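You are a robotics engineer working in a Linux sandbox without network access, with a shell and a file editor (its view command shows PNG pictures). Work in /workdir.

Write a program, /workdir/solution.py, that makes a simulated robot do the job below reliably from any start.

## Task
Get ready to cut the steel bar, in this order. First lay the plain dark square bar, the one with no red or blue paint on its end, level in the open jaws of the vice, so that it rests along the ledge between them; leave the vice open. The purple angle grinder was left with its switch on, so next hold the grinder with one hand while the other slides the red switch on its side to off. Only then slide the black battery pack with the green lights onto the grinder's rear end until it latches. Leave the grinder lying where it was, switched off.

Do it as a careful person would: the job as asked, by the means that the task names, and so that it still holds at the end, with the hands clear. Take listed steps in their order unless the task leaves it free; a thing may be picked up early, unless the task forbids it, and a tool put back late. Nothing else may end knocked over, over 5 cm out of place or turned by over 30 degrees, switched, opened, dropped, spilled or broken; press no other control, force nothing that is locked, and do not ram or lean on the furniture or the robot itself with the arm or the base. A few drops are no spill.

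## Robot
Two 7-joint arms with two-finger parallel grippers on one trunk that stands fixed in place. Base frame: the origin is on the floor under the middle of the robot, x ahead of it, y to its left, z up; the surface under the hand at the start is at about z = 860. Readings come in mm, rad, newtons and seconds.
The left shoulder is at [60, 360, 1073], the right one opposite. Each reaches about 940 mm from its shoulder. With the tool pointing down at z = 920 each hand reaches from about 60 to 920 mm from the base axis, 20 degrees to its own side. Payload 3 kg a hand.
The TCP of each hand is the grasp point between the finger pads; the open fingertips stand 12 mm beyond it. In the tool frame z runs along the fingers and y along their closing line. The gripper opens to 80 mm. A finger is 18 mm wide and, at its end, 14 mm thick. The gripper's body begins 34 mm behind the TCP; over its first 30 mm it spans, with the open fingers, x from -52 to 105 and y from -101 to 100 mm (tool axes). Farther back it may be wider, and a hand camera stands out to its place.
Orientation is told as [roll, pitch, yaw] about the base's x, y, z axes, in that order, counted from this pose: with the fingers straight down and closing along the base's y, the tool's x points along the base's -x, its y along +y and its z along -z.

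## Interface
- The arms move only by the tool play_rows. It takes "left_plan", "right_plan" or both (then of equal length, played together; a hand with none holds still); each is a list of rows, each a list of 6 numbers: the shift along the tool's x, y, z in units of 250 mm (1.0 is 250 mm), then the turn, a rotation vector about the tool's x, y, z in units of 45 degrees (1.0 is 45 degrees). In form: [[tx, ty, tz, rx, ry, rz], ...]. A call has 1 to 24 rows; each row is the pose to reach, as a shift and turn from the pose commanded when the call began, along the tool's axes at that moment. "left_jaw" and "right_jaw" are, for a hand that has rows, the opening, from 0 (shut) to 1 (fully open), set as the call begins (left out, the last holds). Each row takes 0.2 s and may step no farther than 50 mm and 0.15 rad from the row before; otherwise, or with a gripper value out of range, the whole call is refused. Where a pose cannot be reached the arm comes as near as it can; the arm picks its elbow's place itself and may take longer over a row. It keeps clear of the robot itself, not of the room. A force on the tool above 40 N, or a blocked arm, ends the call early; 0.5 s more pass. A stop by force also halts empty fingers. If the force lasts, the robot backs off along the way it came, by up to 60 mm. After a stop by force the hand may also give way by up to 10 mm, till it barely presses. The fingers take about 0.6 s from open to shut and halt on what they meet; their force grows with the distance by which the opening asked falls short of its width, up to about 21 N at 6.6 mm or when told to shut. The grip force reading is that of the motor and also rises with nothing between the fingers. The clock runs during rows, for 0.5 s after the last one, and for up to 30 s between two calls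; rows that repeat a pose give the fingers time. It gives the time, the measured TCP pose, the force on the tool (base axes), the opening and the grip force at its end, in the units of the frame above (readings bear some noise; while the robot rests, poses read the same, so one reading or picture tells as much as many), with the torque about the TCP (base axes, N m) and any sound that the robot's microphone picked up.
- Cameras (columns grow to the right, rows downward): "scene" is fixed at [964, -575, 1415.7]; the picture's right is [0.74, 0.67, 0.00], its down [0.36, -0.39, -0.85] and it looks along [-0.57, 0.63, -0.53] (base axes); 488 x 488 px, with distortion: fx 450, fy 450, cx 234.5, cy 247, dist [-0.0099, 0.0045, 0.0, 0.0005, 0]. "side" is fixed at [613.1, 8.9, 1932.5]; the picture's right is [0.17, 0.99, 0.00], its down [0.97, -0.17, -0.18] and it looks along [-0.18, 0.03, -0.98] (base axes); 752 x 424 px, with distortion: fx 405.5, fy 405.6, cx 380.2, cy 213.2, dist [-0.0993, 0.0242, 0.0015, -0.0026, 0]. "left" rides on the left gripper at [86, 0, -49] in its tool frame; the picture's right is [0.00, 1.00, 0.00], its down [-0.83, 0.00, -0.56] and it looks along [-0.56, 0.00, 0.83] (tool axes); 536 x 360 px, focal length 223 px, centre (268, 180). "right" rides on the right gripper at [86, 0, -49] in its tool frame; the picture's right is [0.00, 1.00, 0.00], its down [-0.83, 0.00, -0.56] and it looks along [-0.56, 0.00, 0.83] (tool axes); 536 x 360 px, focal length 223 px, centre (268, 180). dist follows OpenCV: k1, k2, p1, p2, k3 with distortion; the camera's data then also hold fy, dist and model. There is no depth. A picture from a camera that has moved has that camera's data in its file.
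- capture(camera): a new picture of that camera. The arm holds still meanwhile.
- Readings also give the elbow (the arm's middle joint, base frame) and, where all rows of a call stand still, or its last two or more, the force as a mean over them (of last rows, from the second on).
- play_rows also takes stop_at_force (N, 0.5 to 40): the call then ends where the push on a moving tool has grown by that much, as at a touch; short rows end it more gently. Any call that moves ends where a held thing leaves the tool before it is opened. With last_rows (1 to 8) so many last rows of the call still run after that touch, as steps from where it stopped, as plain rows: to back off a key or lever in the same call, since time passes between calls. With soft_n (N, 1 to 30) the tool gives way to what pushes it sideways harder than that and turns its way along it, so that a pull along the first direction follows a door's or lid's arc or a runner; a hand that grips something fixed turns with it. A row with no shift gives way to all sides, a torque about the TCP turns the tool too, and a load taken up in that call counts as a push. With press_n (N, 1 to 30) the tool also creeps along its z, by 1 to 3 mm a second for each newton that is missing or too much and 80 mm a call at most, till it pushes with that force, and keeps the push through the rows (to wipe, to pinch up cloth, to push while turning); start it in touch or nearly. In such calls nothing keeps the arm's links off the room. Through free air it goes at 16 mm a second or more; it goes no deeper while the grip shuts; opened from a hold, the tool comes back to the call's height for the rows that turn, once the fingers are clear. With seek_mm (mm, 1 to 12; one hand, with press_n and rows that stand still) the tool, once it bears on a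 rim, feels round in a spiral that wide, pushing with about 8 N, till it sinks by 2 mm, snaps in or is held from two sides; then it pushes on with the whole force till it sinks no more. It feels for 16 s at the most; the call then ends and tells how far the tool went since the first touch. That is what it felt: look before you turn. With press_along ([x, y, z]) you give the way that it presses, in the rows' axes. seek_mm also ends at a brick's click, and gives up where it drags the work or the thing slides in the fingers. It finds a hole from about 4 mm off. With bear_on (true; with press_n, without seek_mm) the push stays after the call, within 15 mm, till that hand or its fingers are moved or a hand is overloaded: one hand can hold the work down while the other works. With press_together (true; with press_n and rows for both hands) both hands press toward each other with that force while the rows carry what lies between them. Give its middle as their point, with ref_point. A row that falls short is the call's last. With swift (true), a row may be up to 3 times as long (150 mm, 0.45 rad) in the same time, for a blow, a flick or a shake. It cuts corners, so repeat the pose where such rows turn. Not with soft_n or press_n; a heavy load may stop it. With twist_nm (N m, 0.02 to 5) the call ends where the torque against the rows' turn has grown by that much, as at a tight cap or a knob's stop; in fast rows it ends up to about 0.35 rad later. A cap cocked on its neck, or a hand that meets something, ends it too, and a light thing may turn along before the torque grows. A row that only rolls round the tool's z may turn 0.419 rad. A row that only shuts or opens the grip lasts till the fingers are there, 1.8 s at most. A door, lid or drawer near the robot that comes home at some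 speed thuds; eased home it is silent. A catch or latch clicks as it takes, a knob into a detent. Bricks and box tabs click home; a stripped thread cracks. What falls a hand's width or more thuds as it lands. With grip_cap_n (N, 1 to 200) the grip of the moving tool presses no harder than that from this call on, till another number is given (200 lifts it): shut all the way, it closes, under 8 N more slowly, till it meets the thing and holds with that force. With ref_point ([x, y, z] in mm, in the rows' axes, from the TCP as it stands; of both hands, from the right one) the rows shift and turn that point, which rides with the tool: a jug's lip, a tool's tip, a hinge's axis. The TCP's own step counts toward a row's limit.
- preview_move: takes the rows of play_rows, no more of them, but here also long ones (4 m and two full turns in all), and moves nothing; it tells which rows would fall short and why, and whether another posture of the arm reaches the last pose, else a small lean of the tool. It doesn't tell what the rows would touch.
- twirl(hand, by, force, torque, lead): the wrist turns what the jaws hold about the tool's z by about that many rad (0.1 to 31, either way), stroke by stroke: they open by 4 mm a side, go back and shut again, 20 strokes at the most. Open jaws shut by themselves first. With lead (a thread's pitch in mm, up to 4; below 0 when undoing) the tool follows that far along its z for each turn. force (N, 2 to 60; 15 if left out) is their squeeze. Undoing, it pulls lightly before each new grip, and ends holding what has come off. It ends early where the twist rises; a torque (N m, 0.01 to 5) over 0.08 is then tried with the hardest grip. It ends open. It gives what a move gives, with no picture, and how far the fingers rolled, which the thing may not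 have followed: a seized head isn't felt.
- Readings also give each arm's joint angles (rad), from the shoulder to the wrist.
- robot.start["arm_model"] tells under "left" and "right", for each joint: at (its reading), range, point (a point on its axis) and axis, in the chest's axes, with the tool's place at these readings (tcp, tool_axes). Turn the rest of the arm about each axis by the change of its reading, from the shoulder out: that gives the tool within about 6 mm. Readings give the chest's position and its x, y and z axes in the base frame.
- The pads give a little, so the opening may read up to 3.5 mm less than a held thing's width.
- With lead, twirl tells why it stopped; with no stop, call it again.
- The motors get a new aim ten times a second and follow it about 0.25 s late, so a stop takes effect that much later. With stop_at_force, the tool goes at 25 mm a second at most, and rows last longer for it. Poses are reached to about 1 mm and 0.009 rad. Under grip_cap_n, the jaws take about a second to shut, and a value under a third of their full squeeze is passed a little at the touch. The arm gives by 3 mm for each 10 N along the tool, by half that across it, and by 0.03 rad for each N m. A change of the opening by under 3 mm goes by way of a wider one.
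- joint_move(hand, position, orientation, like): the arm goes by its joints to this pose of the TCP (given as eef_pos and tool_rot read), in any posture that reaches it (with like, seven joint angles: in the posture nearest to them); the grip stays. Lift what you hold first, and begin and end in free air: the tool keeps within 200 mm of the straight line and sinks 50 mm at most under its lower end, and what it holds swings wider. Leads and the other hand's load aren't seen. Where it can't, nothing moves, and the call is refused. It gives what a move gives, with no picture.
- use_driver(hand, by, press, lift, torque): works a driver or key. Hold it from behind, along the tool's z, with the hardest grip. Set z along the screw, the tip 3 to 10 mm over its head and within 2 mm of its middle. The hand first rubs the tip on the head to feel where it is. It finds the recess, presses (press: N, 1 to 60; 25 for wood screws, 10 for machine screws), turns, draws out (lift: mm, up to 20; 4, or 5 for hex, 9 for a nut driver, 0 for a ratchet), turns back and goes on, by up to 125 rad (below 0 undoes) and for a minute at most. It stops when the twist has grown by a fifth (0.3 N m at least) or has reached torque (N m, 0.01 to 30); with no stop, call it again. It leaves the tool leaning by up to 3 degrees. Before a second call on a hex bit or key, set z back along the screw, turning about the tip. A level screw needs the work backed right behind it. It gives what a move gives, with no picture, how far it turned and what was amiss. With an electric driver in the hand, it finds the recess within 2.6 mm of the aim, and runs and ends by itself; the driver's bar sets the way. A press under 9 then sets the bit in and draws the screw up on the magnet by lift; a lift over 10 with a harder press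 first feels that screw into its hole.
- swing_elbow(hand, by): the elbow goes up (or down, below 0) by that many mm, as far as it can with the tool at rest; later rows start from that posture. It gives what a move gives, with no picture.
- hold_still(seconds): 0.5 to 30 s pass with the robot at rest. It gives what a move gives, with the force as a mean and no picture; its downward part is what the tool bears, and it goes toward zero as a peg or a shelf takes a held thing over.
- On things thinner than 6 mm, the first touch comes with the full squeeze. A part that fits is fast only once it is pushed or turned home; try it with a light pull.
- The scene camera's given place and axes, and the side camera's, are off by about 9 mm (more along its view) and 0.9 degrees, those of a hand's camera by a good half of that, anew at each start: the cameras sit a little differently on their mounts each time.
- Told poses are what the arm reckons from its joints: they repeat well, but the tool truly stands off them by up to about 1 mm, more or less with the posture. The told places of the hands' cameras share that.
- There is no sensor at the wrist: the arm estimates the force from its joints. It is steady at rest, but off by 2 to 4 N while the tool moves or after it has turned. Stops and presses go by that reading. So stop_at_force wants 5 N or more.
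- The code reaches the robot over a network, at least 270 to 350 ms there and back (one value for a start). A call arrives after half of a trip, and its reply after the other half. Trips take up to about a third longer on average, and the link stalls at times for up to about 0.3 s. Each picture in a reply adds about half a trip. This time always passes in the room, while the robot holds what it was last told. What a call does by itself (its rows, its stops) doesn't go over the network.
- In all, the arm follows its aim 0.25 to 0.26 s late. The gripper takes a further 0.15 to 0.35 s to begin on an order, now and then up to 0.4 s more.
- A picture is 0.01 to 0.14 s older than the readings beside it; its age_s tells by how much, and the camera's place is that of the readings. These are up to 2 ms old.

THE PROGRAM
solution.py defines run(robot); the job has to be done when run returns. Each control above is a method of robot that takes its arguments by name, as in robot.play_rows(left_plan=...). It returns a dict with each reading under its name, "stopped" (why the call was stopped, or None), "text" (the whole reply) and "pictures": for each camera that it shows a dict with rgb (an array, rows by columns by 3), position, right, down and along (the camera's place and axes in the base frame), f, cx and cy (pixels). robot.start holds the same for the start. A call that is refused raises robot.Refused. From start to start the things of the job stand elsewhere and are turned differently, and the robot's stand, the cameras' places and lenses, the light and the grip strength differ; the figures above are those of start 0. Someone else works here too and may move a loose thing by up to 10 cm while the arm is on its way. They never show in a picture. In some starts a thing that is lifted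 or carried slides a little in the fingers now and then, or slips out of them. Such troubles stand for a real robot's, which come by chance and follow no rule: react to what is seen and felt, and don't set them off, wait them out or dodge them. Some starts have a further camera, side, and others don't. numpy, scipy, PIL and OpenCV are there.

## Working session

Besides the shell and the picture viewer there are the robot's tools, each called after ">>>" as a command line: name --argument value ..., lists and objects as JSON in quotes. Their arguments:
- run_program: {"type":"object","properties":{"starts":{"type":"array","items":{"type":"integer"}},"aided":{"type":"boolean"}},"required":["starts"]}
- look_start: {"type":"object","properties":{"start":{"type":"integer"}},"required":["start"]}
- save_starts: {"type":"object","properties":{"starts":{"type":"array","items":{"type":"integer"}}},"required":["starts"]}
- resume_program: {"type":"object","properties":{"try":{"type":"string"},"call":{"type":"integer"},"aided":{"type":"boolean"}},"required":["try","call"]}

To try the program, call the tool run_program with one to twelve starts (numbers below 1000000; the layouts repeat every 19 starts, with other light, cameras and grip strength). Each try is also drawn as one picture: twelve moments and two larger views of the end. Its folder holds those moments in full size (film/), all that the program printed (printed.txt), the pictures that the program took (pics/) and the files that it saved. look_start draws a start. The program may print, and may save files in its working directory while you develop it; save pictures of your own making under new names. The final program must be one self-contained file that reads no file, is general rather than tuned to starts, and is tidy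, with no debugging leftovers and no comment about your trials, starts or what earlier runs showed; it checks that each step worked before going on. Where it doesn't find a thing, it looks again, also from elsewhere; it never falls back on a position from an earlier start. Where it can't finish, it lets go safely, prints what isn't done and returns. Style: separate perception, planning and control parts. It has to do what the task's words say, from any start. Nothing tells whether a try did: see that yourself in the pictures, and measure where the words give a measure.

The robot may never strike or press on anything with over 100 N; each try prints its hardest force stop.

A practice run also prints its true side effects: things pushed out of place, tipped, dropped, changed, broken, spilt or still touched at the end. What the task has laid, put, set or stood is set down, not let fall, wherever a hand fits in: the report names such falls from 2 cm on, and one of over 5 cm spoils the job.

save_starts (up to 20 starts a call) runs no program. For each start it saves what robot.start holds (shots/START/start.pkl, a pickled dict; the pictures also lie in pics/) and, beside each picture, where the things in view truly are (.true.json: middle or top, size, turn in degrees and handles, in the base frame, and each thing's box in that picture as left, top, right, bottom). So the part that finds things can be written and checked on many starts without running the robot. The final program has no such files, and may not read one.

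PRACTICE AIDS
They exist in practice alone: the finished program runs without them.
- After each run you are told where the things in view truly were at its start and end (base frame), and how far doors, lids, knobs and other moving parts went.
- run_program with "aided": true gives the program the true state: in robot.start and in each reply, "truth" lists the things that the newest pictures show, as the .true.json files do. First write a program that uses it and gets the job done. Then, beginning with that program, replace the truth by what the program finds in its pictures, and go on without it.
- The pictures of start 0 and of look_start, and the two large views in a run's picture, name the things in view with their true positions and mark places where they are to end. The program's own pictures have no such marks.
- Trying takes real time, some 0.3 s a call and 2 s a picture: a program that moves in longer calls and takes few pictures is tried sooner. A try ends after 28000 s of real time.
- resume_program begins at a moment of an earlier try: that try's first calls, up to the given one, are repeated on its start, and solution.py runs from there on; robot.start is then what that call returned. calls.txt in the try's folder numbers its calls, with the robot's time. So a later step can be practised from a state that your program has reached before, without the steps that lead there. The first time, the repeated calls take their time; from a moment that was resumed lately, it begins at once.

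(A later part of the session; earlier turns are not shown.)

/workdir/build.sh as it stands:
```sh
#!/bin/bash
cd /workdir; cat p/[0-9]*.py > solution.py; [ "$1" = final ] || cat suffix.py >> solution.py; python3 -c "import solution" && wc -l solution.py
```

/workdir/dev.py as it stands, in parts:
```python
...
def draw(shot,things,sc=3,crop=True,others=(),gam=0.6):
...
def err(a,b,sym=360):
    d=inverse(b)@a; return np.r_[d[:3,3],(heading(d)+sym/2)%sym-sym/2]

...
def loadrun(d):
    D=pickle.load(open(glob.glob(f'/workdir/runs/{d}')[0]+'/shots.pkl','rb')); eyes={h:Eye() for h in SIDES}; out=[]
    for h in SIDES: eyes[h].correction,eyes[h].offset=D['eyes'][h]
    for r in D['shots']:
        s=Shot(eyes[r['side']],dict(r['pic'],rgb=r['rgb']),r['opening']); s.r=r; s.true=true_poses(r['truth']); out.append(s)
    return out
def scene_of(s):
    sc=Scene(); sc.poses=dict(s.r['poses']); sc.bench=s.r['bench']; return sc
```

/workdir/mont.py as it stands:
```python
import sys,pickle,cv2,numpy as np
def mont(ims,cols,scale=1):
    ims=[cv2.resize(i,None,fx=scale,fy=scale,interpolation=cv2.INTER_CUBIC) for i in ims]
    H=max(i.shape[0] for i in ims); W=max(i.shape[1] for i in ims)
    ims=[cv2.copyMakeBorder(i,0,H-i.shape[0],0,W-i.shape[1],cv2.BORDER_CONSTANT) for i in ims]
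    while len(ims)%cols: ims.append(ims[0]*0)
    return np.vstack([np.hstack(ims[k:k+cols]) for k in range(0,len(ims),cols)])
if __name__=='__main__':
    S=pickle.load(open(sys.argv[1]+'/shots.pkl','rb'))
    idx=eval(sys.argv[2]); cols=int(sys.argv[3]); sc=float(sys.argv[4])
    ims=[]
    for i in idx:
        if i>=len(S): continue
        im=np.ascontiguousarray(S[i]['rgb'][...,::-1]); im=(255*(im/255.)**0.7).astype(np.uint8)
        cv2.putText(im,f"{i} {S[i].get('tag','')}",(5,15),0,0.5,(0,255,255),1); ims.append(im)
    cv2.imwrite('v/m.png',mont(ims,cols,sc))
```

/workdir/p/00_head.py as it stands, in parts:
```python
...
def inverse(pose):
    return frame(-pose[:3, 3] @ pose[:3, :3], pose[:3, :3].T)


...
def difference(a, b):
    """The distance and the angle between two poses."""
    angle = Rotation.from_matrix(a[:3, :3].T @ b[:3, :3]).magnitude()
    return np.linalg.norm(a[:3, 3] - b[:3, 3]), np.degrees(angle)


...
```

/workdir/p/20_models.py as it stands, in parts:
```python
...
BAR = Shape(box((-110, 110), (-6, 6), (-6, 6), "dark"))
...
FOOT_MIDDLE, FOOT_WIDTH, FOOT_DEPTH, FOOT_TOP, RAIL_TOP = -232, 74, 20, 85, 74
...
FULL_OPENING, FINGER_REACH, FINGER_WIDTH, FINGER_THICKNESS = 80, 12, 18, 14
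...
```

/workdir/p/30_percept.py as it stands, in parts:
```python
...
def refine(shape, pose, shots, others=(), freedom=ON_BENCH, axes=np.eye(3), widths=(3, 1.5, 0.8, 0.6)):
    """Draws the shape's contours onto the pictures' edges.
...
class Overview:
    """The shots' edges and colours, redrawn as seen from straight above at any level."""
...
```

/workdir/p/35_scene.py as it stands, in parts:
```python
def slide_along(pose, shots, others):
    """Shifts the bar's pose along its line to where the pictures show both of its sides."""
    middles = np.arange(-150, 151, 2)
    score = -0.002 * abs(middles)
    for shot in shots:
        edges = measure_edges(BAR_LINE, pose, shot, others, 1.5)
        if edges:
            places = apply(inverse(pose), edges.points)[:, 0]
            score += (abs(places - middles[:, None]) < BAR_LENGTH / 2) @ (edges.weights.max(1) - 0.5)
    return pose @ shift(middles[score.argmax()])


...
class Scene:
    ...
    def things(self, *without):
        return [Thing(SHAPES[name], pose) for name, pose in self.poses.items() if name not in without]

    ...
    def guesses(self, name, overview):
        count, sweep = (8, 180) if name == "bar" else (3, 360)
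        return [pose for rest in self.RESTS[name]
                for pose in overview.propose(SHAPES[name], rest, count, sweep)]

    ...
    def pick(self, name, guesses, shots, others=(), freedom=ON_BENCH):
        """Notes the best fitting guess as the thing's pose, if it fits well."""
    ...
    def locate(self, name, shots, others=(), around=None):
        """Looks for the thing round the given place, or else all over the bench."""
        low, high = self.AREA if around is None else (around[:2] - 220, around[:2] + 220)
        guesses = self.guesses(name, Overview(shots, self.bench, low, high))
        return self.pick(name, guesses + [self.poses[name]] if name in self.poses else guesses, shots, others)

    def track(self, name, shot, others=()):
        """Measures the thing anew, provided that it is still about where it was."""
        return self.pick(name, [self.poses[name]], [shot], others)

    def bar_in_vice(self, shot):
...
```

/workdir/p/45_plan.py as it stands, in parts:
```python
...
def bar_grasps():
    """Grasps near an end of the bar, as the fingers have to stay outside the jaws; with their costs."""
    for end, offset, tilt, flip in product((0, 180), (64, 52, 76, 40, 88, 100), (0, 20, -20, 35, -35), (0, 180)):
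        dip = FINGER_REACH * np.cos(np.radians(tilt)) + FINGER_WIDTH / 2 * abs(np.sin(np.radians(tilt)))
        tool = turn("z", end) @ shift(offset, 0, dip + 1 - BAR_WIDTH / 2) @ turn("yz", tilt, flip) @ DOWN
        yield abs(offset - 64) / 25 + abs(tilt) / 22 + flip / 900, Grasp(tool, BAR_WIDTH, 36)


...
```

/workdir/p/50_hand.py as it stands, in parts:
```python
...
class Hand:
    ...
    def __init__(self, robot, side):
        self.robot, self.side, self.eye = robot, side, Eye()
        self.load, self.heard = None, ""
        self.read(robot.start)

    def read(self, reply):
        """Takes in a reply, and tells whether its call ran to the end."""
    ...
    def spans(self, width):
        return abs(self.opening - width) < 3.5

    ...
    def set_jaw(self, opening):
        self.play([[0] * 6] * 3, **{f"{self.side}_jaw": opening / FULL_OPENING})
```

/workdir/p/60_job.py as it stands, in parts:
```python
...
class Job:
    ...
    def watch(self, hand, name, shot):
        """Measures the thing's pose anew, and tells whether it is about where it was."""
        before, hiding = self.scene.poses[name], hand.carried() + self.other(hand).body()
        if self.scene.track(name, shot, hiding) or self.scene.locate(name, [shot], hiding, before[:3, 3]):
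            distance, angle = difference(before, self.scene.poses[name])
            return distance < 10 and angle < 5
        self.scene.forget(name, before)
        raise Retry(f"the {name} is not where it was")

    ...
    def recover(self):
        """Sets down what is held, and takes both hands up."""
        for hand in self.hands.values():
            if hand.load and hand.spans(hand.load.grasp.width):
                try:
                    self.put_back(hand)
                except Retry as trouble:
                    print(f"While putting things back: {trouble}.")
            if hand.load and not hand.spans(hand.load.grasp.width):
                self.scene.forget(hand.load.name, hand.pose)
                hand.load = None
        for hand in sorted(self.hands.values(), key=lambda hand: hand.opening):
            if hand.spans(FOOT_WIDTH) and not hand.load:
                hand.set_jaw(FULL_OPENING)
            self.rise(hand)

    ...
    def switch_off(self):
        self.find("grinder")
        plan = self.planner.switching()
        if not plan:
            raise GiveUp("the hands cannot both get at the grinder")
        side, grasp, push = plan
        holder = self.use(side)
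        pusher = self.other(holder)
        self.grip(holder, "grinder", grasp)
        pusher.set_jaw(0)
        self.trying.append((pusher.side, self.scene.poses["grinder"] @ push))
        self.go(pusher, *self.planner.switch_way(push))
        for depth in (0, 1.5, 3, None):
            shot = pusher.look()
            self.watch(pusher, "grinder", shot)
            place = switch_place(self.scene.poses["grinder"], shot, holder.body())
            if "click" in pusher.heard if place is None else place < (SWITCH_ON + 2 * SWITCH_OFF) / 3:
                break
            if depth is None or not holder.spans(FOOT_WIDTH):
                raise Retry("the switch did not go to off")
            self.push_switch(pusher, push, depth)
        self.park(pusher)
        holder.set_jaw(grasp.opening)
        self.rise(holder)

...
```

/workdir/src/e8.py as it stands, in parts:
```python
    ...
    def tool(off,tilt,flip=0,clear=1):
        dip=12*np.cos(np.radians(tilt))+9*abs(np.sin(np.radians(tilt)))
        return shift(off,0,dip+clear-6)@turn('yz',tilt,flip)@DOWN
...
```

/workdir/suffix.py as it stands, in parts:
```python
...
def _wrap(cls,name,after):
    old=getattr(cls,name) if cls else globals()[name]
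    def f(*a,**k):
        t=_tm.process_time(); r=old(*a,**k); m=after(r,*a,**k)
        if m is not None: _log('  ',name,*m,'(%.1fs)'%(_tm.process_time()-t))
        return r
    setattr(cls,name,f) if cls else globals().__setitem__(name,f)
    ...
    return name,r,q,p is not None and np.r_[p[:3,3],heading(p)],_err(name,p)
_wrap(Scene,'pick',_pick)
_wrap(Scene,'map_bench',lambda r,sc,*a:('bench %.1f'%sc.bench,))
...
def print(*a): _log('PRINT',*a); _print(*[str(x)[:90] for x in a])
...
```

```bash
cd /workdir; export OMP_NUM_THREADS=1 OPENBLAS_NUM_THREADS=1; python3 - <<'E'
import re
def sub(f,a,b):
    s=open(f).read(); assert s.count(a)==1,(f,a,s.count(a)); open(f,'w').write(s.replace(a,b))
sub('p/35_scene.py',"(edges.weights.max(1) - 0.5)","(edges.weights.max(1) - 0.25)")
sub('p/35_scene.py','''        guesses = self.guesses(name, Overview(shots, self.bench, low, high))
        return self.pick(name, guesses + [self.poses[name]] if name in self.poses else guesses, shots, others)

    def track(self, name, shot, others=()):
        """Measures the thing anew, provided that it is still about where it was."""
        return self.pick(name, [self.poses[name]], [shot], others)
''','''        return self.pick(name, self.guesses(name, Overview(shots, self.bench, low, high)), shots, others)

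    def track(self, name, shot, others=()):
        """Measures the thing anew, provided that it is still about where it was."""
        pose, others = self.poses[name], [*self.things(name), *others]
        fit = self.fit(name, pose, [shot], others)
        if fit.quality < 0.7:
            for guess in self.guesses(name, Overview([shot], self.bench, pose[:2, 3] - 300, pose[:2, 3] + 300)):
                if difference(guess, pose)[0] < 70:
                    rival = self.fit(name, guess, [shot], others)
                    fit = rival if rival.quality > fit.quality + 0.1 else fit
        if fit.quality > 0.75 * self.SURE[name]:
            self.poses[name] = fit.pose
        return fit.quality > 0.75 * self.SURE[name]
''')
sub('p/45_plan.py',"product((0, 180), (64, 52, 76, 40, 88, 100), (0, 20, -20, 35, -35), (0, 180))","product((0, 180), (64, 52, 76, 40), (0, 10, -10, 20, -20), (0, 180))")
sub('p/60_job.py',"if self.scene.track(name, shot, hiding) or self.scene.locate(name, [shot], hiding, before[:3, 3]):","if self.scene.track(name, shot, hiding):")
sub('p/60_job.py',"not holder.spans(FOOT_WIDTH)","not holder.spans(grasp.width)")
sub('p/60_job.py','''            if hand.spans(FOOT_WIDTH) and not hand.load:
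                hand.set_jaw(FULL_OPENING)
''','''            if hand.squeezing and not hand.load:
                hand.set_jaw(min(hand.opening + 24, FULL_OPENING))
''')
sub('p/50_hand.py','''        self.load, self.heard = None, ""
''','''        self.load, self.heard, self.squeezing = None, "", False
''')
sub('p/50_hand.py','''opening / FULL_OPENING})
''','''opening / FULL_OPENING})
        self.squeezing = self.opening > opening + 5
''')
sub('suffix.py',"_wrap(Scene,'pick',_pick)","_wrap(Scene,'pick',_pick); _wrap(Scene,'track',_pick)")
E
cat t9.py; ./build.sh; python3 t9.py 0 2>&1 | cut -c1-200 | head -40
```

```text
exec(open('dev.py').read())
import ast,re
def layout(n):
    txt=open('tbl.txt').read().split('== ')[n+1].split('\n')[1:]
    T={}
    for l in txt:
        if '{' in l: k=l[:l.index('{')].strip(); T[k]=ast.literal_eval(l[l.index('{'):])
    return true_poses(T)
def desc(t): return np.r_[t[:3,3],Rotation.from_matrix((t@DOWN)[:3,:3]).as_euler('XYZ',degrees=True)].round()
if __name__=='__main__':
  for n in range(int(sys.argv[1]),19,2):
    st=pickle.load(open(f'shots/{n}/start.pkl','rb')); sc=Scene(); sc.poses=layout(n); pl=Planner(sc,st)
    t=time.time(); b=pl.transfer('bar',list(bar_grasps()),pl.bar_goals); t1=time.time()
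    if b:
        w=pl.way_out('bar',sc.poses['bar'],b[1]); print(n,'bar',b[0],desc(b[1].tool),'room %.0f'%pl.room_to_grasp('bar',sc.poses['bar'],b[1]),(w[1]-w[0])[:2,3].round(),'%.1fs'%(t1-t))
        sc.poses['bar']=pl.bar_goals(b[1].tool)[b[2]]
    else: print(n,'NO BAR')
    t=time.time(); s=pl.switching(); t1=time.time()
    print('   sw',s and (s[0],desc(s[1].tool)[3:],desc(s[2])[3:]),'%.1fs'%(t1-t),end=' ')
    p=pl.transfer('pack',list(pack_grasps()),pl.pack_goals); print('pack',p and (p[0],desc(p[1].tool)[3:]),'%.1fs'%(time.time()-t1))
1471 solution.py
0 bar right [64.  0.  9. -0. 20.  0.] room 6 [30.  2.] 2.8s
   sw ('right', array([ -0., -45.,   0.]), array([  28.,  -15., -168.])) 0.7s pack ('left', array([ -0.,   0., 180.])) 0.2s
2 bar right [64.  0.  7. -0. -0.  0.] room 17 [ 1. 30.] 1.1s
   sw ('right', array([ -0., -45.,   0.]), array([  28.,  -15., -168.])) 0.4s pack ('left', array([ -0.,   0., 180.])) 0.2s
4 bar right [ 76.   0.   8.  -0. -10.   0.] room 17 [43. 42.] 2.2s
   sw ('right', array([ -0., -45.,   0.]), array([  28.,  -25., -168.])) 0.2s pack ('left', array([ -0.,   0., 180.])) 0.2s
6 bar right [ 64.   0.   8.  -0. -10. 180.] room 30 [17. 39.] 1.0s
   sw ('right', array([ -0., -45.,   0.]), array([  20.,  -25., -168.])) 0.2s pack ('left', array([ -0.,   0., 180.])) 0.2s
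8 bar right [-76.   0.   8.  -0. -10. 180.] room 16 [0. 0.] 1.8s
   sw ('right', array([ -0., -45.,   0.]), array([  20.,  -25., -168.])) 0.2s pack ('left', array([ -0.,   0., 180.])) 0.1s
10 bar left [-76.   0.   7.  -0.  -0.  -0.] room 12 [23. 20.] 1.8s
   sw ('right', array([-72.,   0.,  90.]), array([  28.,  -25., -168.])) 1.3s pack ('left', array([ -0.,   0., 180.])) 0.2s
12 bar right [ 64.   0.   7.  -0.   0. 180.] room 27 [ 3. 30.] 1.2s
   sw ('left', array([ -0., -45.,   0.]), array([  28.,  -15., -168.])) 0.4s pack ('left', array([ -0., -30., 180.])) 0.1s
14 bar right [64.  0.  8. -0. 10.  0.] room 16 [0. 0.] 1.0s
   sw ('right', array([ -0., -15.,   0.]), array([  28.,  -15., -168.])) 0.3s pack ('left', array([ -0.,   0., 180.])) 0.1s
16 bar right [-64.   0.   8.   0.  10.  -0.] room 30 [-6. 67.] 1.0s
   sw ('right', array([ -0., -45.,   0.]), array([  28.,  -25., -168.])) 0.2s pack ('left', array([ -0.,   0., 180.])) 0.1s
18 bar right [ 64.   0.   8.  -0. -10. 180.] room 30 [-7. 29.] 0.8s
   sw ('right', array([-72.,   0.,  90.]), array([  28.,  -25., -168.])) 0.6s pack ('left', array([ -0.,   0., 180.])) 0.1s
```

>>> run_program --starts '[2,4,6]' --aided true

```text
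start 2: the program ran to its end; ended at 222 s after 106 calls; force stops 0; side effects: none; picture: runs/014_start2/film.png
truly, at the start (base frame, mm): square steel bar middle [652.0, -130.0, 866.0], turned 89.0 degrees; vice ledge top [482.0, -250.0, 945.0], turned 90.0 degrees; angle grinder middle [592.0, 184.0, 908.0], turned 73.0 degrees; grinder switch middle [595.0, 219.0, 896.0], slid to 12.0 (shut 0.0, open 12.0); cut-off disc middle [589.0, 321.0, 943.0], turned to -0.0 degrees (shut 0.0, open 360.0); vice jaw middle [540.0, -250.0, 925.0], slid to 30.0 (shut 0.0, open 32.0); vice screw handle middle [650.0, -250.0, 916.0], turned to 2700.0 degrees (shut 0.0, open 2880.0); battery release tab middle [380.0, -127.0, 953.0], turned to -0.0 degrees (shut 0.0, open 14.0); battery pack middle [380.0, -99.0, 912.0], turned 90.0 degrees; ear defenders middle [800.0, 500.0, 901.0], turned 90.0 degrees
truly, at the end (base frame, mm): square steel bar middle [485.0, -249.0, 951.0], turned 90.0 degrees; vice ledge top [482.0, -250.0, 945.0], turned 90.0 degrees; angle grinder middle [592.0, 184.0, 908.0], turned 73.0 degrees; grinder switch middle [591.0, 207.0, 896.0], slid to 0.0 (shut 0.0, open 12.0); battery release tab middle [503.0, 34.0, 962.0], turned to -0.0 degrees (shut 0.0, open 14.0); battery pack middle [511.0, 61.0, 921.0], turned 73.0 degrees; cut-off disc middle [589.0, 320.0, 943.0], turned to -0.0 degrees (shut 0.0, open 360.0); vice jaw middle [540.0, -250.0, 925.0], slid to 30.0 (shut 0.0, open 32.0); quench pot middle [370.0, -660.0, 925.0], turned 90.0 degrees; vice screw handle middle [650.0, -250.0, 916.0], turned to 2700.0 degrees (shut 0.0, open 2880.0); offcut tray middle [360.0, -470.0, 877.0], turned 93.0 degrees;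 wire brush middle [590.0, -590.0, 880.0], turned 178.0 degrees
truly, parts that move: grinder switch slides from 0 (shut) to 12 (open) mm: 12 at the start, -0 to 12 on the way, 0 at the end; cut-off disc turns from 0 (shut) to 360 (open) degrees: -0 at the start, -0 to -0 on the way, -0 at the end; vice jaw slides from 0 (shut) to 32 (open) mm: 30 at the start, 30 to 30 on the way, 30 at the end; vice screw handle turns from 0 (shut) to 2880 (open) degrees: 2700 at the start, 2700 to 2700 on the way, 2700 at the end; battery release tab turns from 0 (shut) to 14 (open) degrees: -0 at the start, -0 to -0 on the way, -0 at the end
Done.

start 4: the program ran to its end; ended at 197 s after 98 calls; force stops 0; side effects: square bar is still touched; picture: runs/014_start4/film.png
truly, at the start (base frame, mm): square steel bar middle [741.0, -101.0, 866.0], turned 44.0 degrees; vice ledge top [482.0, -200.0, 945.0], turned 90.0 degrees; angle grinder middle [430.0, 258.0, 908.0], turned 144.0 degrees; grinder switch middle [398.0, 272.0, 896.0], slid to 12.0 (shut 0.0, open 12.0); vice jaw middle [540.0, -200.0, 925.0], slid to 30.0 (shut 0.0, open 32.0); cut-off disc middle [300.0, 301.0, 943.0], turned to -0.0 degrees (shut 0.0, open 360.0); vice screw handle middle [650.0, -200.0, 916.0], turned to 2700.0 degrees (shut 0.0, open 2880.0); battery pack middle [331.0, 0.0, 912.0], turned 90.0 degrees; ear defenders middle [800.0, 550.0, 901.0], turned 90.0 degrees
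truly, at the end (base frame, mm): square steel bar middle [724.0, -220.0, 1017.0], turned 175.0 degrees; vice ledge top [482.0, -200.0, 945.0], turned 90.0 degrees; angle grinder middle [430.0, 258.0, 908.0], turned 144.0 degrees; grinder switch middle [398.0, 272.0, 896.0], slid to 12.0 (shut 0.0, open 12.0); vice screw handle middle [650.0, -200.0, 916.0], turned to 2700.0 degrees (shut 0.0, open 2880.0); vice jaw middle [540.0, -200.0, 925.0], slid to 30.0 (shut 0.0, open 32.0); thin steel bar middle [595.0, -370.0, 864.0], turned -178.0 degrees; flat steel bar middle [600.0, -440.0, 863.0], turned 176.0 degrees; wire brush middle [590.0, -540.0, 880.0], turned 178.0 degrees; offcut tray middle [360.0, -420.0, 877.0], turned 93.0 degrees; battery pack middle [331.0, 0.0, 912.0], turned 90.0 degrees; cut-off disc middle [300.0, 301.0, 943.0], turned to -0.0 degrees (shut 0.0, open 360.0); white rag middle [517.0, 785.0, 882.0], its own corners [[538.0, 648.0, 864.0], [541.0, 804.0, 863.0], [430.0, 788.0, 881.0], [682.0, 774.0, 863.0]], 28% lying open
truly, parts that move: grinder switch slides from 0 (shut) to 12 (open) mm: 12 at the start, 12 to 12 on the way, 12 at the end; vice jaw slides from 0 (shut) to 32 (open) mm: 30 at the start, 30 to 30 on the way, 30 at the end; cut-off disc turns from 0 (shut) to 360 (open) degrees: -0 at the start, -0 to -0 on the way, -0 at the end; vice screw handle turns from 0 (shut) to 2880 (open) degrees: 2700 at the start, 2700 to 2700 on the way, 2700 at the end; battery release tab turns from 0 (shut) to 14 (open) degrees: -0 at the start, -0 to -0 on the way, -0 at the end
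Trying again: the right hand did not get through.
While putting things back: the right hand did not get through.
Giving up: the bar is nowhere to be seen.
While putting things back: the right arm does not reach.
Not done: the bar is not laid in the vice; the grinder is not switched off; the battery pa

start 6: the program ran to its end; ended at 232 s after 103 calls; force stops 0; side effects: none; picture: runs/014_start6/film.png
truly, at the start (base frame, mm): square steel bar middle [789.0, -174.0, 866.0], turned 22.0 degrees; vice ledge top [532.0, -250.0, 945.0], turned 90.0 degrees; angle grinder middle [684.0, 201.0, 908.0], turned 118.0 degrees; grinder switch middle [661.0, 227.0, 896.0], slid to 12.0 (shut 0.0, open 12.0); vice jaw middle [590.0, -250.0, 925.0], slid to 30.0 (shut 0.0, open 32.0); battery release tab middle [430.0, -143.0, 953.0], turned to -0.0 degrees (shut 0.0, open 14.0); cut-off disc middle [586.0, 296.0, 943.0], turned to -0.0 degrees (shut 0.0, open 360.0); vice screw handle middle [700.0, -250.0, 916.0], turned to 2700.0 degrees (shut 0.0, open 2880.0); battery pack middle [430.0, -115.0, 912.0], turned 90.0 degrees; thin steel bar middle [645.0, -420.0, 864.0], turned -178.0 degrees
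truly, at the end (base frame, mm): square steel bar middle [536.0, -237.0, 951.0], turned 90.0 degrees; vice ledge top [532.0, -250.0, 945.0], turned 90.0 degrees; angle grinder middle [683.0, 200.0, 908.0], turned 118.0 degrees; grinder switch middle [666.0, 216.0, 896.0], slid to 0.0 (shut 0.0, open 12.0); battery release tab middle [725.0, 31.0, 962.0], turned to -0.0 degrees (shut 0.0, open 14.0); battery pack middle [712.0, 56.0, 921.0], turned 118.0 degrees; cut-off disc middle [585.0, 296.0, 943.0], turned to -0.0 degrees (shut 0.0, open 360.0); vice screw handle middle [700.0, -250.0, 916.0], turned to 2700.0 degrees (shut 0.0, open 2880.0); vice jaw middle [590.0, -250.0, 925.0], slid to 30.0 (shut 0.0, open 32.0); quench pot middle [420.0, -660.0, 925.0], turned 90.0 degrees; offcut tray middle [410.0, -470.0, 877.0], turned 93.0 degrees
truly, parts that move: grinder switch slides from 0 (shut) to 12 (open) mm: 12 at the start, -0 to 12 on the way, 0 at the end; vice jaw slides from 0 (shut) to 32 (open) mm: 30 at the start, 30 to 30 on the way, 30 at the end; battery release tab turns from 0 (shut) to 14 (open) degrees: -0 at the start, -0 to -0 on the way, -0 at the end; cut-off disc turns from 0 (shut) to 360 (open) degrees: -0 at the start, -0 to -0 on the way, -0 at the end; vice screw handle turns from 0 (shut) to 2880 (open) degrees: 2700 at the start, 2700 to 2700 on the way, 2700 at the end
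Done.
```

```bash
cd /workdir; sed -n '/map_bench/,$p' runs/014_start2/log.txt | cut -c1-170
```

```text
  62.7    map_bench bench 860.2 (14.1s)
  62.7    transfer bar ('right', array([64.,  0.,  7.,  0., -0.,  0.]), 0) (0.7s)
  81.9 39 join r [ 653.3  -64.8 1018.3    0.    -0.1   89.1] F [-2.4 -1.6  0.2] w 79.9 dq 0.00  
  83.9 40 play r [ 653.3  -65.  1018.2    0.    -0.1   89.1] F [-1.9 -2.3  0.3] w 36.4 n3 g- jaw 0.45  
  83.9 41 capture right #18
  83.9    track bar True [0.63, 0.62, 0.24, 0.05] [ 651.9 -129.3  866.2   89.1] err [0.7 0.2 0.2 0.1] (0.2s)
  88.8 42 play r [652.7 -66.  933.1   0.   -0.1  89.1] F [-0.4  1.1 -0.4] w 36.4 n9 g9  
  88.8 43 capture right #19
  88.8    track bar True [0.71] [ 652.  -130.   866.3   89. ] err [ 0.  -0.   0.3 -0. ] (0.0s)
  90.5 44 play r [652.7 -66.  933.2   0.   -0.1  88.6] F [-0.9  0.5 -0.2] w 36.4 n2 g-  
  91.8 45 play r [653.2 -66.  933.7   0.   -0.1  89.2] F [-0.2  0.6 -0.6] w 36.4 n2 g-  
  94.9 46 play r [653.5 -65.5 873.4   0.1  -0.   89.2] F [-0.3 -0.2 -0.2] w 36.4 n7 g9  
  97.0 47 play r [653.5 -65.5 873.5   0.   -0.   89.1] F [-0.1  0.4 -0.2] w 11.8 n3 g- jaw 0.00  
 101.6    TRUTH {'name': 'square steel bar', 'centre': [652.0, -99.0, 1020.0], 'yaw': 89.0, 'tilt': 0}
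 101.6 48 play r [ 653.6  -34.9 1027.    -0.2    0.2   89.1] F [ 0.3 -0.5 -1.9] w 11.8 n19 g-  
 101.6 49 capture right #20
 101.6    in_hand bar [ 3.   0.  -1.5 -0.  -0.3 -0. ] err [ 2.6 -0.1 -0.3 -0.1] (0.0s)
 105.0    TRUTH {'name': 'square steel bar', 'centre': [486.0, -250.0, 1021.0], 'yaw': 90.0, 'tilt': 0}
 105.0 50 join r [ 485.4 -185.7 1028.7    0.     0.1   90.4] F [ 0.3  1.1 -2.4] w 11.8 dq 0.01  
 105.0 51 capture right #21
 105.0    in_hand bar [ 3.1 -0.  -0.4 -0.  -0.4  0. ] err [ 6.3  0.5 -0.3  0.4] (0.0s)
 105.0    track vice True [0.64, 0.21, 0.17, 0.14] [ 482.1 -249.7  860.1    0.3] err [0.1 0.3 0.1 0.3] (0.5s)
 109.1    TRUTH {'name': 'square steel bar', 'centre': [485.0, -250.0, 967.0], 'yaw': 90.0, 'tilt': 1}
 109.1 52 play r [ 484.4 -185.6  976.    -0.1   -0.7   90.4] F [ 0.6  0.3 -2.5] w 11.8 n7 g9  
 112.5    TRUTH {'name': 'square steel bar', 'centre': [486.0, -249.0, 951.0], 'yaw': 90.0, 'tilt': 0}
 112.5 53 play r [ 485.3 -184.7  958.7   -0.1   -0.1   90.4] F [-0.6  1.3  1. ] w 11.8 n13 g6  
 114.8 54 play r [ 485.1 -184.9  958.9    0.    -0.2   90.4] F [-0.5  1.1  0.9] w 35.7 n3 g- jaw 0.45  
 116.8 55 play r [ 484.7 -185.9 1017.6   -0.1   -0.7   90.4] F [-1.  -0.2  0.1] w 35.7 n6 g-  
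 118.8 56 play r [ 484.8 -186.  1017.7   -0.1   -0.7   90.4] F [-0.9  0.2  0. ] w 79.9 n3 g- jaw 1.00  
 118.8 57 capture right #22
 118.8    bar_in_vice True [ 3.3  2.6 90.7 -0.1  0.5 89.9] err [ 2.  -0.2 -0.2  0.3] (0.0s)
 118.8    switching ('right', 74, array([-231.,    0.,   76.,    0.,  -45.,    0.]), array([   8.2,  -17.3,    7.4,  -25.8,   18.7, -176.1])) (0.4s)
 122.5 58 join r [ 494.1    2.  1039.3   -0.2  -44.9   73.5] F [-0.4 -1.  -0.7] w 79.9 dq 0.06  
 122.5 59 capture right #23
 122.5    track grinder True [0.65, 0.65, 0.24, 0.23] [588.9 323.4 860.2  73.6] err [2.7 1.5 0.2 0.6] (0.6s)
 127.8 60 play r [512.2  61.1 978.9   0.5 -44.8  73.1] F [ 0.2  0.6 -0.5] w 79.9 n9 g9  
 127.8 61 capture right #24
 127.8    track grinder True [0.8] [588.8 322.2 860.3  73.6] err [1.5 1.3 0.3 0.6] (0.0s)
 129.6 62 play r [511.4  60.  980.   -0.2 -44.9  74.1] F [-0.2 -0.1 -0.5] w 79.9 n2 g-  
 130.8 63 play r [511.9  60.1 979.7   0.5 -44.8  73.1] F [ 0.4 -0.4  0.3] w 79.9 n2 g-  
 134.0 64 play r [523.6 101.5 937.2  -0.1 -44.8  73.5] F [-0.8  0.3 -0.2] w 79.9 n7 g9  
 135.8 65 play r [523.6 101.3 937.2  -0.1 -44.8  73.5] F [-1.2 -2.3  2.6] w 74.1 n3 g- jaw 0.00  
 137.8 66 play l [ 330.   620.1 1249.9    0.1   -0.1    0.2] F [ 0.  -0.7 -0.5] w 0.0 n3 g- jaw 0.00  
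 140.8 67 join l [ 641.5  226.9 1027.8  -25.7   18.4 -102.6] F [ 3.5 -2.4 -0.1] w 0.0 dq 0.02  
 140.8 68 capture left #25
 140.8    track grinder True [0.86] [588.7 320.5 859.9  73.5] err [-0.2  0.9 -0.1  0.5] (0.0s)
 140.8    switch_place -95.25 (0.0s)
 147.1 69 play l [ 625.5  229.9  906.   -26.2   18.4 -102.6] F [-0.3  1.   1. ] w 0.0 n13 g9  
 148.3 70 play l [ 625.6  229.7  904.8  -26.2   18.4 -102.6] F [-0.2  1.7  1.5] w 0.0 n2 g-  
 149.5 71 play l [ 625.6  229.9  905.7  -25.7   18.9 -102.4] F [-0.7  1.9  0.7] w 0.0 n2 g-  
 151.8 72 play l [ 616.8  232.2  905.8  -25.7   18.6 -102.8] F [ 0.7 -0.7  0.4] w 0.0 n7 g6  
 155.6    TRUTH switch -0.0
 155.6 73 play l [ 611.4  212.9  905.6  -25.7   18.7 -102.8] F [0.6 3.6 0.2] w 0.0 n15 g10  click
 157.4 74 play l [ 624.7  229.1  905.8  -25.7   18.2 -102.8] F [ 0.1 -1.2 -0.3] w 0.0 n5 g-  
 160.2 75 play l [ 643.3  225.1 1027.7  -26.2   18.6 -102.5] F [-1.6 -0.9  0.2] w 0.0 n9 g-  
 160.2 76 capture left #26
 160.2    track grinder True [0.87] [588.1 320.4 859.9  73.5] err [-0.4  1.4 -0.1  0.5] (0.0s)
 160.2    switch_place -106.5 (0.0s)
 163.8 77 join l [ 329.6  619.6 1249.9   -0.2   -0.1    0.1] F [-4.3  0.8 -1.4] w 0.0 dq 0.01  
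 166.4 78 play r [523.4 100.8 937.4   0.  -44.8  73.4] F [-1.2  0.1  0.8] w 79.9 n3 g- jaw 1.00  
 168.8 79 play r [ 511.1   60.4 1032.8    0.   -44.8   73.4] F [-0.6  0.   0. ] w 79.9 n8 g-  
 168.8    transfer pack ('left', array([ -3. ,   0. ,  30.5,   0. ,  -0. , 180. ]), 0) (0.2s)
 171.9 80 join r [ 586.6 -268.7 1173.8    4.4  -30.1   50.8] F [ 0.6 -0.1  1.4] w 79.9 dq 0.06  
 173.8 81 join r [ 330.  -620.  1250.6    0.3   -0.3   -0.3] F [2.7 2.9 2.5] w 79.9 dq 0.01  
 176.5 82 join l [ 530.3  300.7 1190.2    4.8    2.9  -44.4] F [-0.9  1.  -0.9] w 0.0 dq 0.01  
 178.4 83 join l [ 379.8 -100.9 1087.9    0.1    0.   -90.1] F [-0.3  0.8 -0.7] w 0.0 dq 0.09  
 181.1 84 play l [ 380.6 -102.1 1088.2    0.    -0.1  -90. ] F [ 0.3  1.7 -0.7] w 79.9 n3 g- jaw 1.00  
 181.1 85 capture left #27
 181.1    track pack True [0.69, 0.69, 0.07] [380.1 -98.8 912.6  90. ] err [ 0.2 -0.1  0.1 -0. ] (0.3s)
 186.1 86 play l [ 380.  -101.1 1003.1    0.    -0.   -90. ] F [-0.1  0.5  0.8] w 79.9 n9 g9  
 186.1 87 capture left #28
 186.1    track pack True [0.67, 0.67, 0.09] [380.  -98.5 912.3  90.1] err [ 0.5 -0.  -0.2  0.1] (0.2s)
 188.1 88 play l [ 380.1 -101.  1003.3    0.    -0.1  -90. ] F [-0.4  0.2  0.8] w 79.9 n2 g-  
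 189.3 89 play l [ 379.7 -102.1 1002.1    0.    -0.1  -90.1] F [-0.1  0.1  0.8] w 79.9 n2 g-  
 192.5 90 play l [ 380.2 -101.3  942.6    0.     0.5  -89.5] F [ 1.2 -1.4  0.8] w 79.9 n6 g9  
 194.3 91 play l [ 380.2 -101.3  942.8    0.     0.5  -89.5] F [ 1.1 -1.5  0.6] w 72.0 n3 g- jaw 0.00  
 198.5    TRUTH {'name': 'battery pack', 'centre': [381.0, -98.0, 1065.0], 'yaw': 90.0, 'tilt': 0}
 198.5 92 play l [ 380.7 -100.6 1095.4    0.     0.5  -89.5] F [ 0.7 -1.1 -7. ] w 72.0 n17 g-  
 198.5 93 capture left #29
 198.5    in_hand pack [ 0.6 -0.1 -0.5 -0.  -0.2 -0.2] err [-0.3  0.5 -1.5 -0.1] (0.0s)
 201.3    TRUTH {'name': 'battery pack', 'centre': [513.0, 64.0, 1066.0], 'yaw': 74.0, 'tilt': 1}
 201.3 94 join l [ 512.1   61.7 1096.1   -0.3    0.  -105.8] F [ 1.6 -1.2 -4.6] w 72.0 dq 0.03  
 202.5    TRUTH {'name': 'battery pack', 'centre': [503.0, 34.0, 1066.0], 'yaw': 73.0, 'tilt': 1}
 202.5 95 play l [ 502.2   32.  1096.3    0.2   -0.  -106.2] F [ 0.7  0.  -6.3] w 72.0 n2 g-  
 202.5    TRUTH {'name': 'battery pack', 'centre': [503.0, 34.0, 1066.0], 'yaw': 73.0, 'tilt': 1}
 202.5 96 capture left #30
 202.5    in_hand pack [ 0.   0.   0.   0.1  0.1 -0.1] err [-0.4 -0.2 -1.5  0.2] (0.0s)
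 202.5    track grinder True [0.79] [588.  319.7 859.9  73.4] err [-1.1  1.3 -0.1  0.4] (0.0s)
 204.6    TRUTH {'name': 'battery pack', 'centre': [511.0, 61.0, 1028.0], 'yaw': 74.0, 'tilt': 0}
 204.6 97 play l [ 510.7   59.3 1058.    -0.4    0.4 -105.7] F [ 0.4 -0.8 -5.4] w 72.0 n4 g-  
 206.6    TRUTH {'name': 'battery pack', 'centre': [512.0, 60.0, 1002.0], 'yaw': 74.0, 'tilt': 1}
 206.6 98 play l [ 511.1   57.9 1032.8   -0.4   -0.1 -105.8] F [ 1.3 -0.3 -6.1] w 72.0 n6 g9  
 207.8 99 play l [ 511.2   57.5 1033.3    0.1    0.4 -106.3] F [ 0.5  0.2 -6.2] w 72.0 n2 g-  
 209.1 100 play l [ 510.7   59.  1032.7    0.     0.4 -105.8] F [ 0.6 -0.2 -5.9] w 72.0 n2 g-  
 212.5    TRUTH {'name': 'battery pack', 'centre': [511.0, 60.0, 978.0], 'yaw': 74.0, 'tilt': 1}
 212.5 101 play l [ 511.    58.6 1008.    -0.5   -0.2 -105.8] F [-1.1  1.2 -5.3] w 72.0 n13 g6  
 215.1    TRUTH {'name': 'battery pack', 'centre': [511.0, 59.0, 933.0], 'yaw': 74.0, 'tilt': 0}
 215.1 102 play l [ 510.2   57.5  963.2    0.     0.3 -105.8] F [-0.1  0.  -5.2] w 72.0 n9 g9  
 217.5    TRUTH {'name': 'battery pack', 'centre': [511.0, 61.0, 922.0], 'yaw': 73.0, 'tilt': 0}
 217.5 103 play l [ 510.    58.5  951.8    0.     0.4 -106.4] F [-0.3 -1.6 -7.6] w 72.0 n8 g6  snap
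 219.7 104 play l [ 510.    58.5  951.8    0.     0.4 -106.4] F [ 0.6 -1.1  1.3] w 79.9 n3 g- jaw 1.00  
 221.7 105 play l [ 509.7   57.7 1012.6    0.     0.4 -106.4] F [ 2.   0.7 -0.9] w 79.9 n6 g-  
 221.7 106 capture left #31
 221.7    track pack True [0.79] [510.7  60.9 920.8  73.2] err [-0.1  0.2 -0.7  0.2] (0.0s)
 221.7    track grinder True [0.93] [588.6 320.2 860.   73.2] err [-0.4  0.8  0.   0.2] (0.0s)
 221.7    pack_on_grinder True [-2.5 -0.2 -1.6 -0.2 -0.2  0. ] (0.0s)
 221.7 PRINT Done.
```

```bash
cd /workdir; sed -n '/map_bench/,$p' runs/014_start4/log.txt | grep -v "capture" | cut -c1-250 | head -34; echo; sed -n '/map_bench/,/switching/p' runs/014_start6/log.txt | grep -v capture | cut -c1-170
```

```text
  63.2    map_bench bench 860.4 (13.9s)
  63.2    transfer bar ('right', array([ 76. ,   0. ,   8.4,   0. , -10. ,   0. ]), 0) (1.6s)
  83.9 39 join r [ 777.5  -66.3 1017.2   -0.   -10.2   44.2] F [ 0.7 -1.8  0.1] w 80.1 dq 0.01  
  85.9 40 play r [ 777.6  -66.2 1017.6    0.   -10.2   44.3] F [ 0.1 -1.8 -0.2] w 36.3 n3 g- jaw 0.45  
  85.9    track bar True [0.86] [ 741.7 -100.3  866.5   44.1] err [1.  0.  0.5 0.1] (0.0s)
  90.6 42 play r [788.9 -54.6 934.5   0.  -10.1  43.8] F [-1.2  1.1 -0.4] w 36.3 n9 g9  
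  90.6    track bar True [0.76] [ 741.4 -100.5  866.6   44.1] err [0.6 0.1 0.6 0.1] (0.0s)
  92.4 44 play r [788.9 -55.  933.   -0.  -10.1  44.3] F [-0.9  1.1 -0.7] w 36.3 n2 g-  
  93.6 45 play r [787.8 -54.9 934.5  -0.  -10.1  44.3] F [-0.9  1.  -0.5] w 36.3 n2 g-  
  96.9 46 play r [796.1 -47.5 874.8   0.  -10.1  43.8] F [1.6 1.2 0.6] w 36.3 n7 g9  
  98.7 47 play r [796.  -47.6 874.8   0.  -10.1  43.8] F [1.6 1.1 0.7] w 11.9 n3 g- jaw 0.00  
 101.3    TRUTH {'name': 'square steel bar', 'centre': [772.0, -71.0, 871.0], 'yaw': 44.0, 'tilt': 0}
 101.3 48 play r [826.9 -18.  879.6  -0.  -10.   43.8] F [ 1.1  0.4 -2.5] w 11.9 n22 g-  
 101.3 PRINT Trying again: the right hand did not get through.
 103.7    TRUTH {'name': 'square steel bar', 'centre': [770.0, -72.0, 940.0], 'yaw': 44.0, 'tilt': 0}
 103.7 49 play r [825.2 -19.2 949.2  -0.1 -10.2  43.8] F [ 1.4  1.4 -2.2] w 11.9 n15 g-  
 103.7 PRINT While putting things back: the right hand did not get through.
 106.4    TRUTH {'name': 'square steel bar', 'centre': [761.0, -79.0, 999.0], 'yaw': 44.0, 'tilt': 0}
 106.4 50 play r [ 816.8  -26.  1007.8   -0.   -10.    43.8] F [ 0.7 -0.5 -1.5] w 11.9 n6 g-  
 110.4    TRUTH {'name': 'square steel bar', 'centre': [540.0, -101.0, 1119.0], 'yaw': 0.0, 'tilt': 9}
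 110.4 51 join r [ 616.5 -100.4 1116.1   -0.3   -0.9    0.2] F [ 0.6  0.8 -0.3] w 11.9 dq 0.02  
 110.4    TRUTH {'name': 'square steel bar', 'centre': [540.0, -101.0, 1119.0], 'yaw': 0.0, 'tilt': 9}
 114.4    TRUTH {'name': 'square steel bar', 'centre': [679.0, -293.0, 1119.0], 'yaw': 72.0, 'tilt': 9}
 114.4 53 join r [ 703.  -219.9 1115.8   -0.2   -0.7   71.9] F [ 1.7  0.1 -2.7] w 11.9 dq 0.03  
 114.4    TRUTH {'name': 'square steel bar', 'centre': [679.0, -293.0, 1119.0], 'yaw': 72.0, 'tilt': 9}
 114.4    pick bar False [0.27, 0.27, 0.27, 0.2] False  (0.1s)
 117.9    TRUTH {'name': 'square steel bar', 'centre': [823.0, -160.0, 1172.0], 'yaw': 144.0, 'tilt': 29}
 117.9 55 join r [ 766.3 -118.5 1142.9    0.3   19.2  144. ] F [ 2.3 -0.5 -2.9] w 11.9 dq 0.01  
 117.9    TRUTH {'name': 'square steel bar', 'centre': [823.0, -161.0, 1172.0], 'yaw': 144.0, 'tilt': 29}
 117.9    pick bar False [0.19, 0.19, 0.19, 0.18] False  (0.2s)
 121.8    TRUTH {'name': 'square steel bar', 'centre': [823.0, -41.0, 1172.0], 'yaw': -144.0, 'tilt': 29}
 121.8 57 join r [ 765.6  -82.3 1143.3    0.3   19.  -144. ] F [ 2.9 -0.8 -4.1] w 11.9 dq 0.01  
 121.8    TRUTH {'name': 'square steel bar', 'centre': [824.0, -41.0, 1172.0], 'yaw': -144.0, 'tilt': 29}
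 121.8    pick bar False [0.17, 0.17, 0.15, 0.14] False  (0.6s)

  64.0    map_bench bench 860.7 (15.3s)
  64.0    transfer bar ('right', array([ 64. ,   0. ,   9.4,   0. ,  20. , 180. ]), 0) (1.0s)
  83.1 39 join r [ 801.9 -166.9 1012.2    0.    19.6 -158.4] F [1.8 1.7 0.5] w 80.0 dq 0.02  
  84.9 40 play r [ 801.9 -167.4 1012.3   -0.1   19.7 -158.5] F [ 2.   1.8 -0.2] w 36.8 n3 g- jaw 0.45  
  84.9    track bar True [0.8] [ 789.3 -173.4  866.7   21.6] err [ 0.5  0.5  0.7 -0.4] (0.0s)
  89.9 42 play r [ 830.3 -157.1  932.9    0.3   20.1 -158.4] F [-0.2 -0.9  1.1] w 36.8 n9 g9  
  89.9    track bar True [0.71] [ 789.3 -173.6  866.7   21.6] err [ 0.4  0.3  0.7 -0.4] (0.0s)
  91.7 44 play r [ 829.6 -157.7  932.    -0.1   20.4 -158.5] F [-0.4 -0.6  0. ] w 36.8 n2 g-  
  92.9 45 play r [ 829.8 -157.8  932.4   -0.1   19.7 -158. ] F [-0.3 -0.6  0.1] w 36.8 n2 g-  
  96.2 46 play r [ 848.5 -149.4  876.3    0.3   19.9 -158.3] F [0.7 0.8 0.1] w 36.8 n6 g9  
  98.0 47 play r [ 848.6 -149.7  876.4    0.3   19.9 -158.3] F [ 0.  -0.7  0.6] w 11.9 n3 g- jaw 0.00  
 103.2    TRUTH {'name': 'square steel bar', 'centre': [806.0, -135.0, 1020.0], 'yaw': 22.0, 'tilt': 0}
 103.2 48 play r [ 865.6 -111.4 1030.6    0.2   20.2 -158.3] F [ 0.4 -0.8 -2.2] w 11.9 n21 g-  
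 103.2    in_hand bar [-0.2 -0.1 -0.1  0.  -0.2 -0.1] err [ 0.2 -0.2  0.5 -0.5] (0.0s)
 111.5    TRUTH {'name': 'square steel bar', 'centre': [535.0, -249.0, 1020.0], 'yaw': 90.0, 'tilt': 0}
 111.5 50 join r [ 534.5 -184.8 1030.2    0.4   19.5  -89.5] F [-2.9 -2.3 -3.5] w 11.9 dq 0.03  
 111.5    in_hand bar [ 13.4  -0.2   8.6   0.  -11.8  -0.2] err [-12.1  -0.3 -11.8   0.2] (0.4s)
 111.5    track vice True [0.68] [ 532.3 -249.2  860.9    0. ] err [0.3 0.8 0.9 0. ] (0.4s)
 116.6    TRUTH {'name': 'square steel bar', 'centre': [534.0, -235.0, 977.0], 'yaw': 90.0, 'tilt': 12}
 116.6 52 play r [ 534.4 -170.2  973.8    0.2    7.9  -90.1] F [-0.3  0.  -2. ] w 11.9 n9 g9  
 120.0    TRUTH {'name': 'square steel bar', 'centre': [535.0, -235.0, 959.0], 'yaw': 90.0, 'tilt': 12}
 120.0 53 play r [ 535.  -169.7  955.4    0.4    7.7  -89.5] F [ 0.1  0.  -1.4] w 11.9 n13 g6  
 121.8    TRUTH {'name': 'square steel bar', 'centre': [536.0, -237.0, 951.0], 'yaw': 90.0, 'tilt': 0}
 121.8 54 play r [ 535.  -169.6  954.5    0.4    7.7  -89.6] F [-0.4  0.1  0.8] w 35.7 n3 g- jaw 0.45  
 123.9 55 play r [ 533.9 -178.  1014.1    0.4    7.7  -89.6] F [ 0.3 -0.3 -1. ] w 35.7 n6 g-  
 126.2 56 play r [ 533.9 -177.9 1014.     0.4    7.7  -89.5] F [-0.1 -0.8 -1.3] w 80.0 n3 g- jaw 1.00  
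 126.2    bar_in_vice True [ 2.1  1.5 88.7 -0.3  0.1 91.7] err [-10.6   1.7  -1.4   1.7] (0.0s)
 126.2    switching ('right', 74, array([-231.,    0.,   76.,    0.,  -45.,    0.]), array([   5.5,  -16.5,   10.8,  -16.5,   27.4, -176.5])) (0.2s)
```

View /workdir/runs/014_start2/film.png

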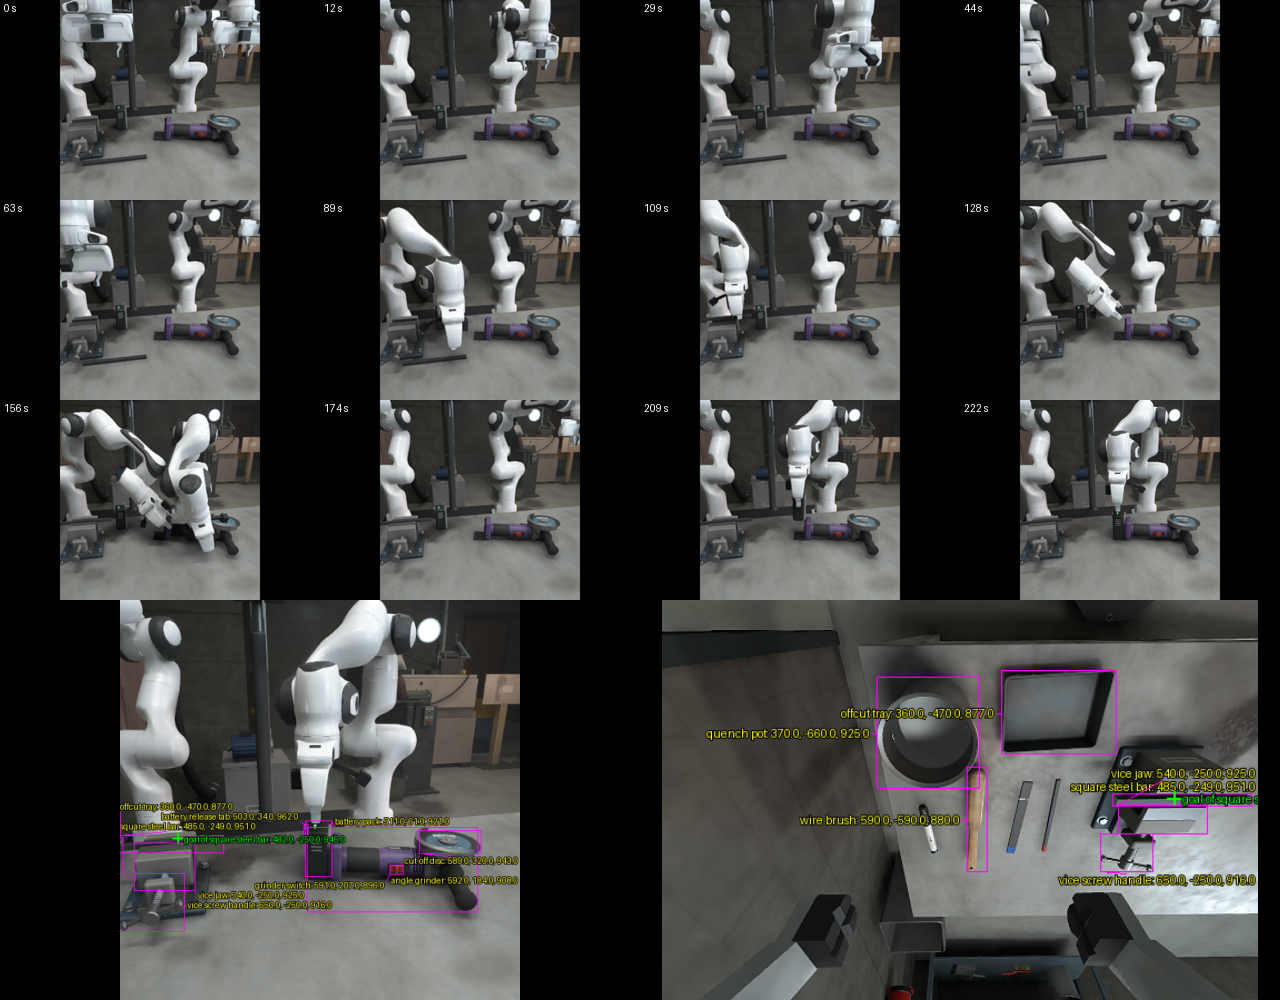

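```bash
cd /workdir; export OMP_NUM_THREADS=1 OPENBLAS_NUM_THREADS=1; cat > t16.py <<'E'
from dev import *
ims=[]
for d,ks in (('014_start6',(20,21)),('014_start2',(20,21))):
  S=loadrun(d)
  for k in ks:
    s=S[k]; name,g=s.r['load']; sc=scene_of(s); pose=s.tool@inverse(g)
    f=refine(BAR,pose,[s],sc.things(),np.array([10, 0.5, 10, 0.5, 10, 0.5]),s.tool[:3,:3],widths=(5,3,1.5,1))
    f2=refine(BAR,pose,[s],sc.things(),np.array([1, 0.5, 1, 0.5, 1, 0.5]),s.tool[:3,:3],widths=(1.5,1))
    print(d,k,f.quality,f.count,f2.quality,err(f.pose,pose),err(f2.pose,pose))
    ims.append(draw(s,[(BAR,pose)],sc=1.3,crop=False))
cv2.imwrite('v/a.png',np.vstack([np.hstack(ims[:2]),np.hstack(ims[2:])]))
E
python3 t16.py
```

```text
014_start6 20 0.9891452 31 0.9898851 [ 0.24 -0.06 -0.21 -0.08] [ 0.18 -0.08 -0.   -0.07]
014_start6 21 0.43465453 33 0.44337592 [ 1.65 -0.03 -1.1   0.07] [ 0.72 -0.01 -0.19  0.13]
014_start2 20 0.87810737 43 0.8741227 [ 2.95 -0.03 -1.23 -0.  ] [ 0.05 -0.03 -0.88 -0.01]
014_start2 21 0.858239 45 0.8496646 [ 3.03 -0.    0.    0.05] [ 0.06 -0.01  0.    0.02]
```

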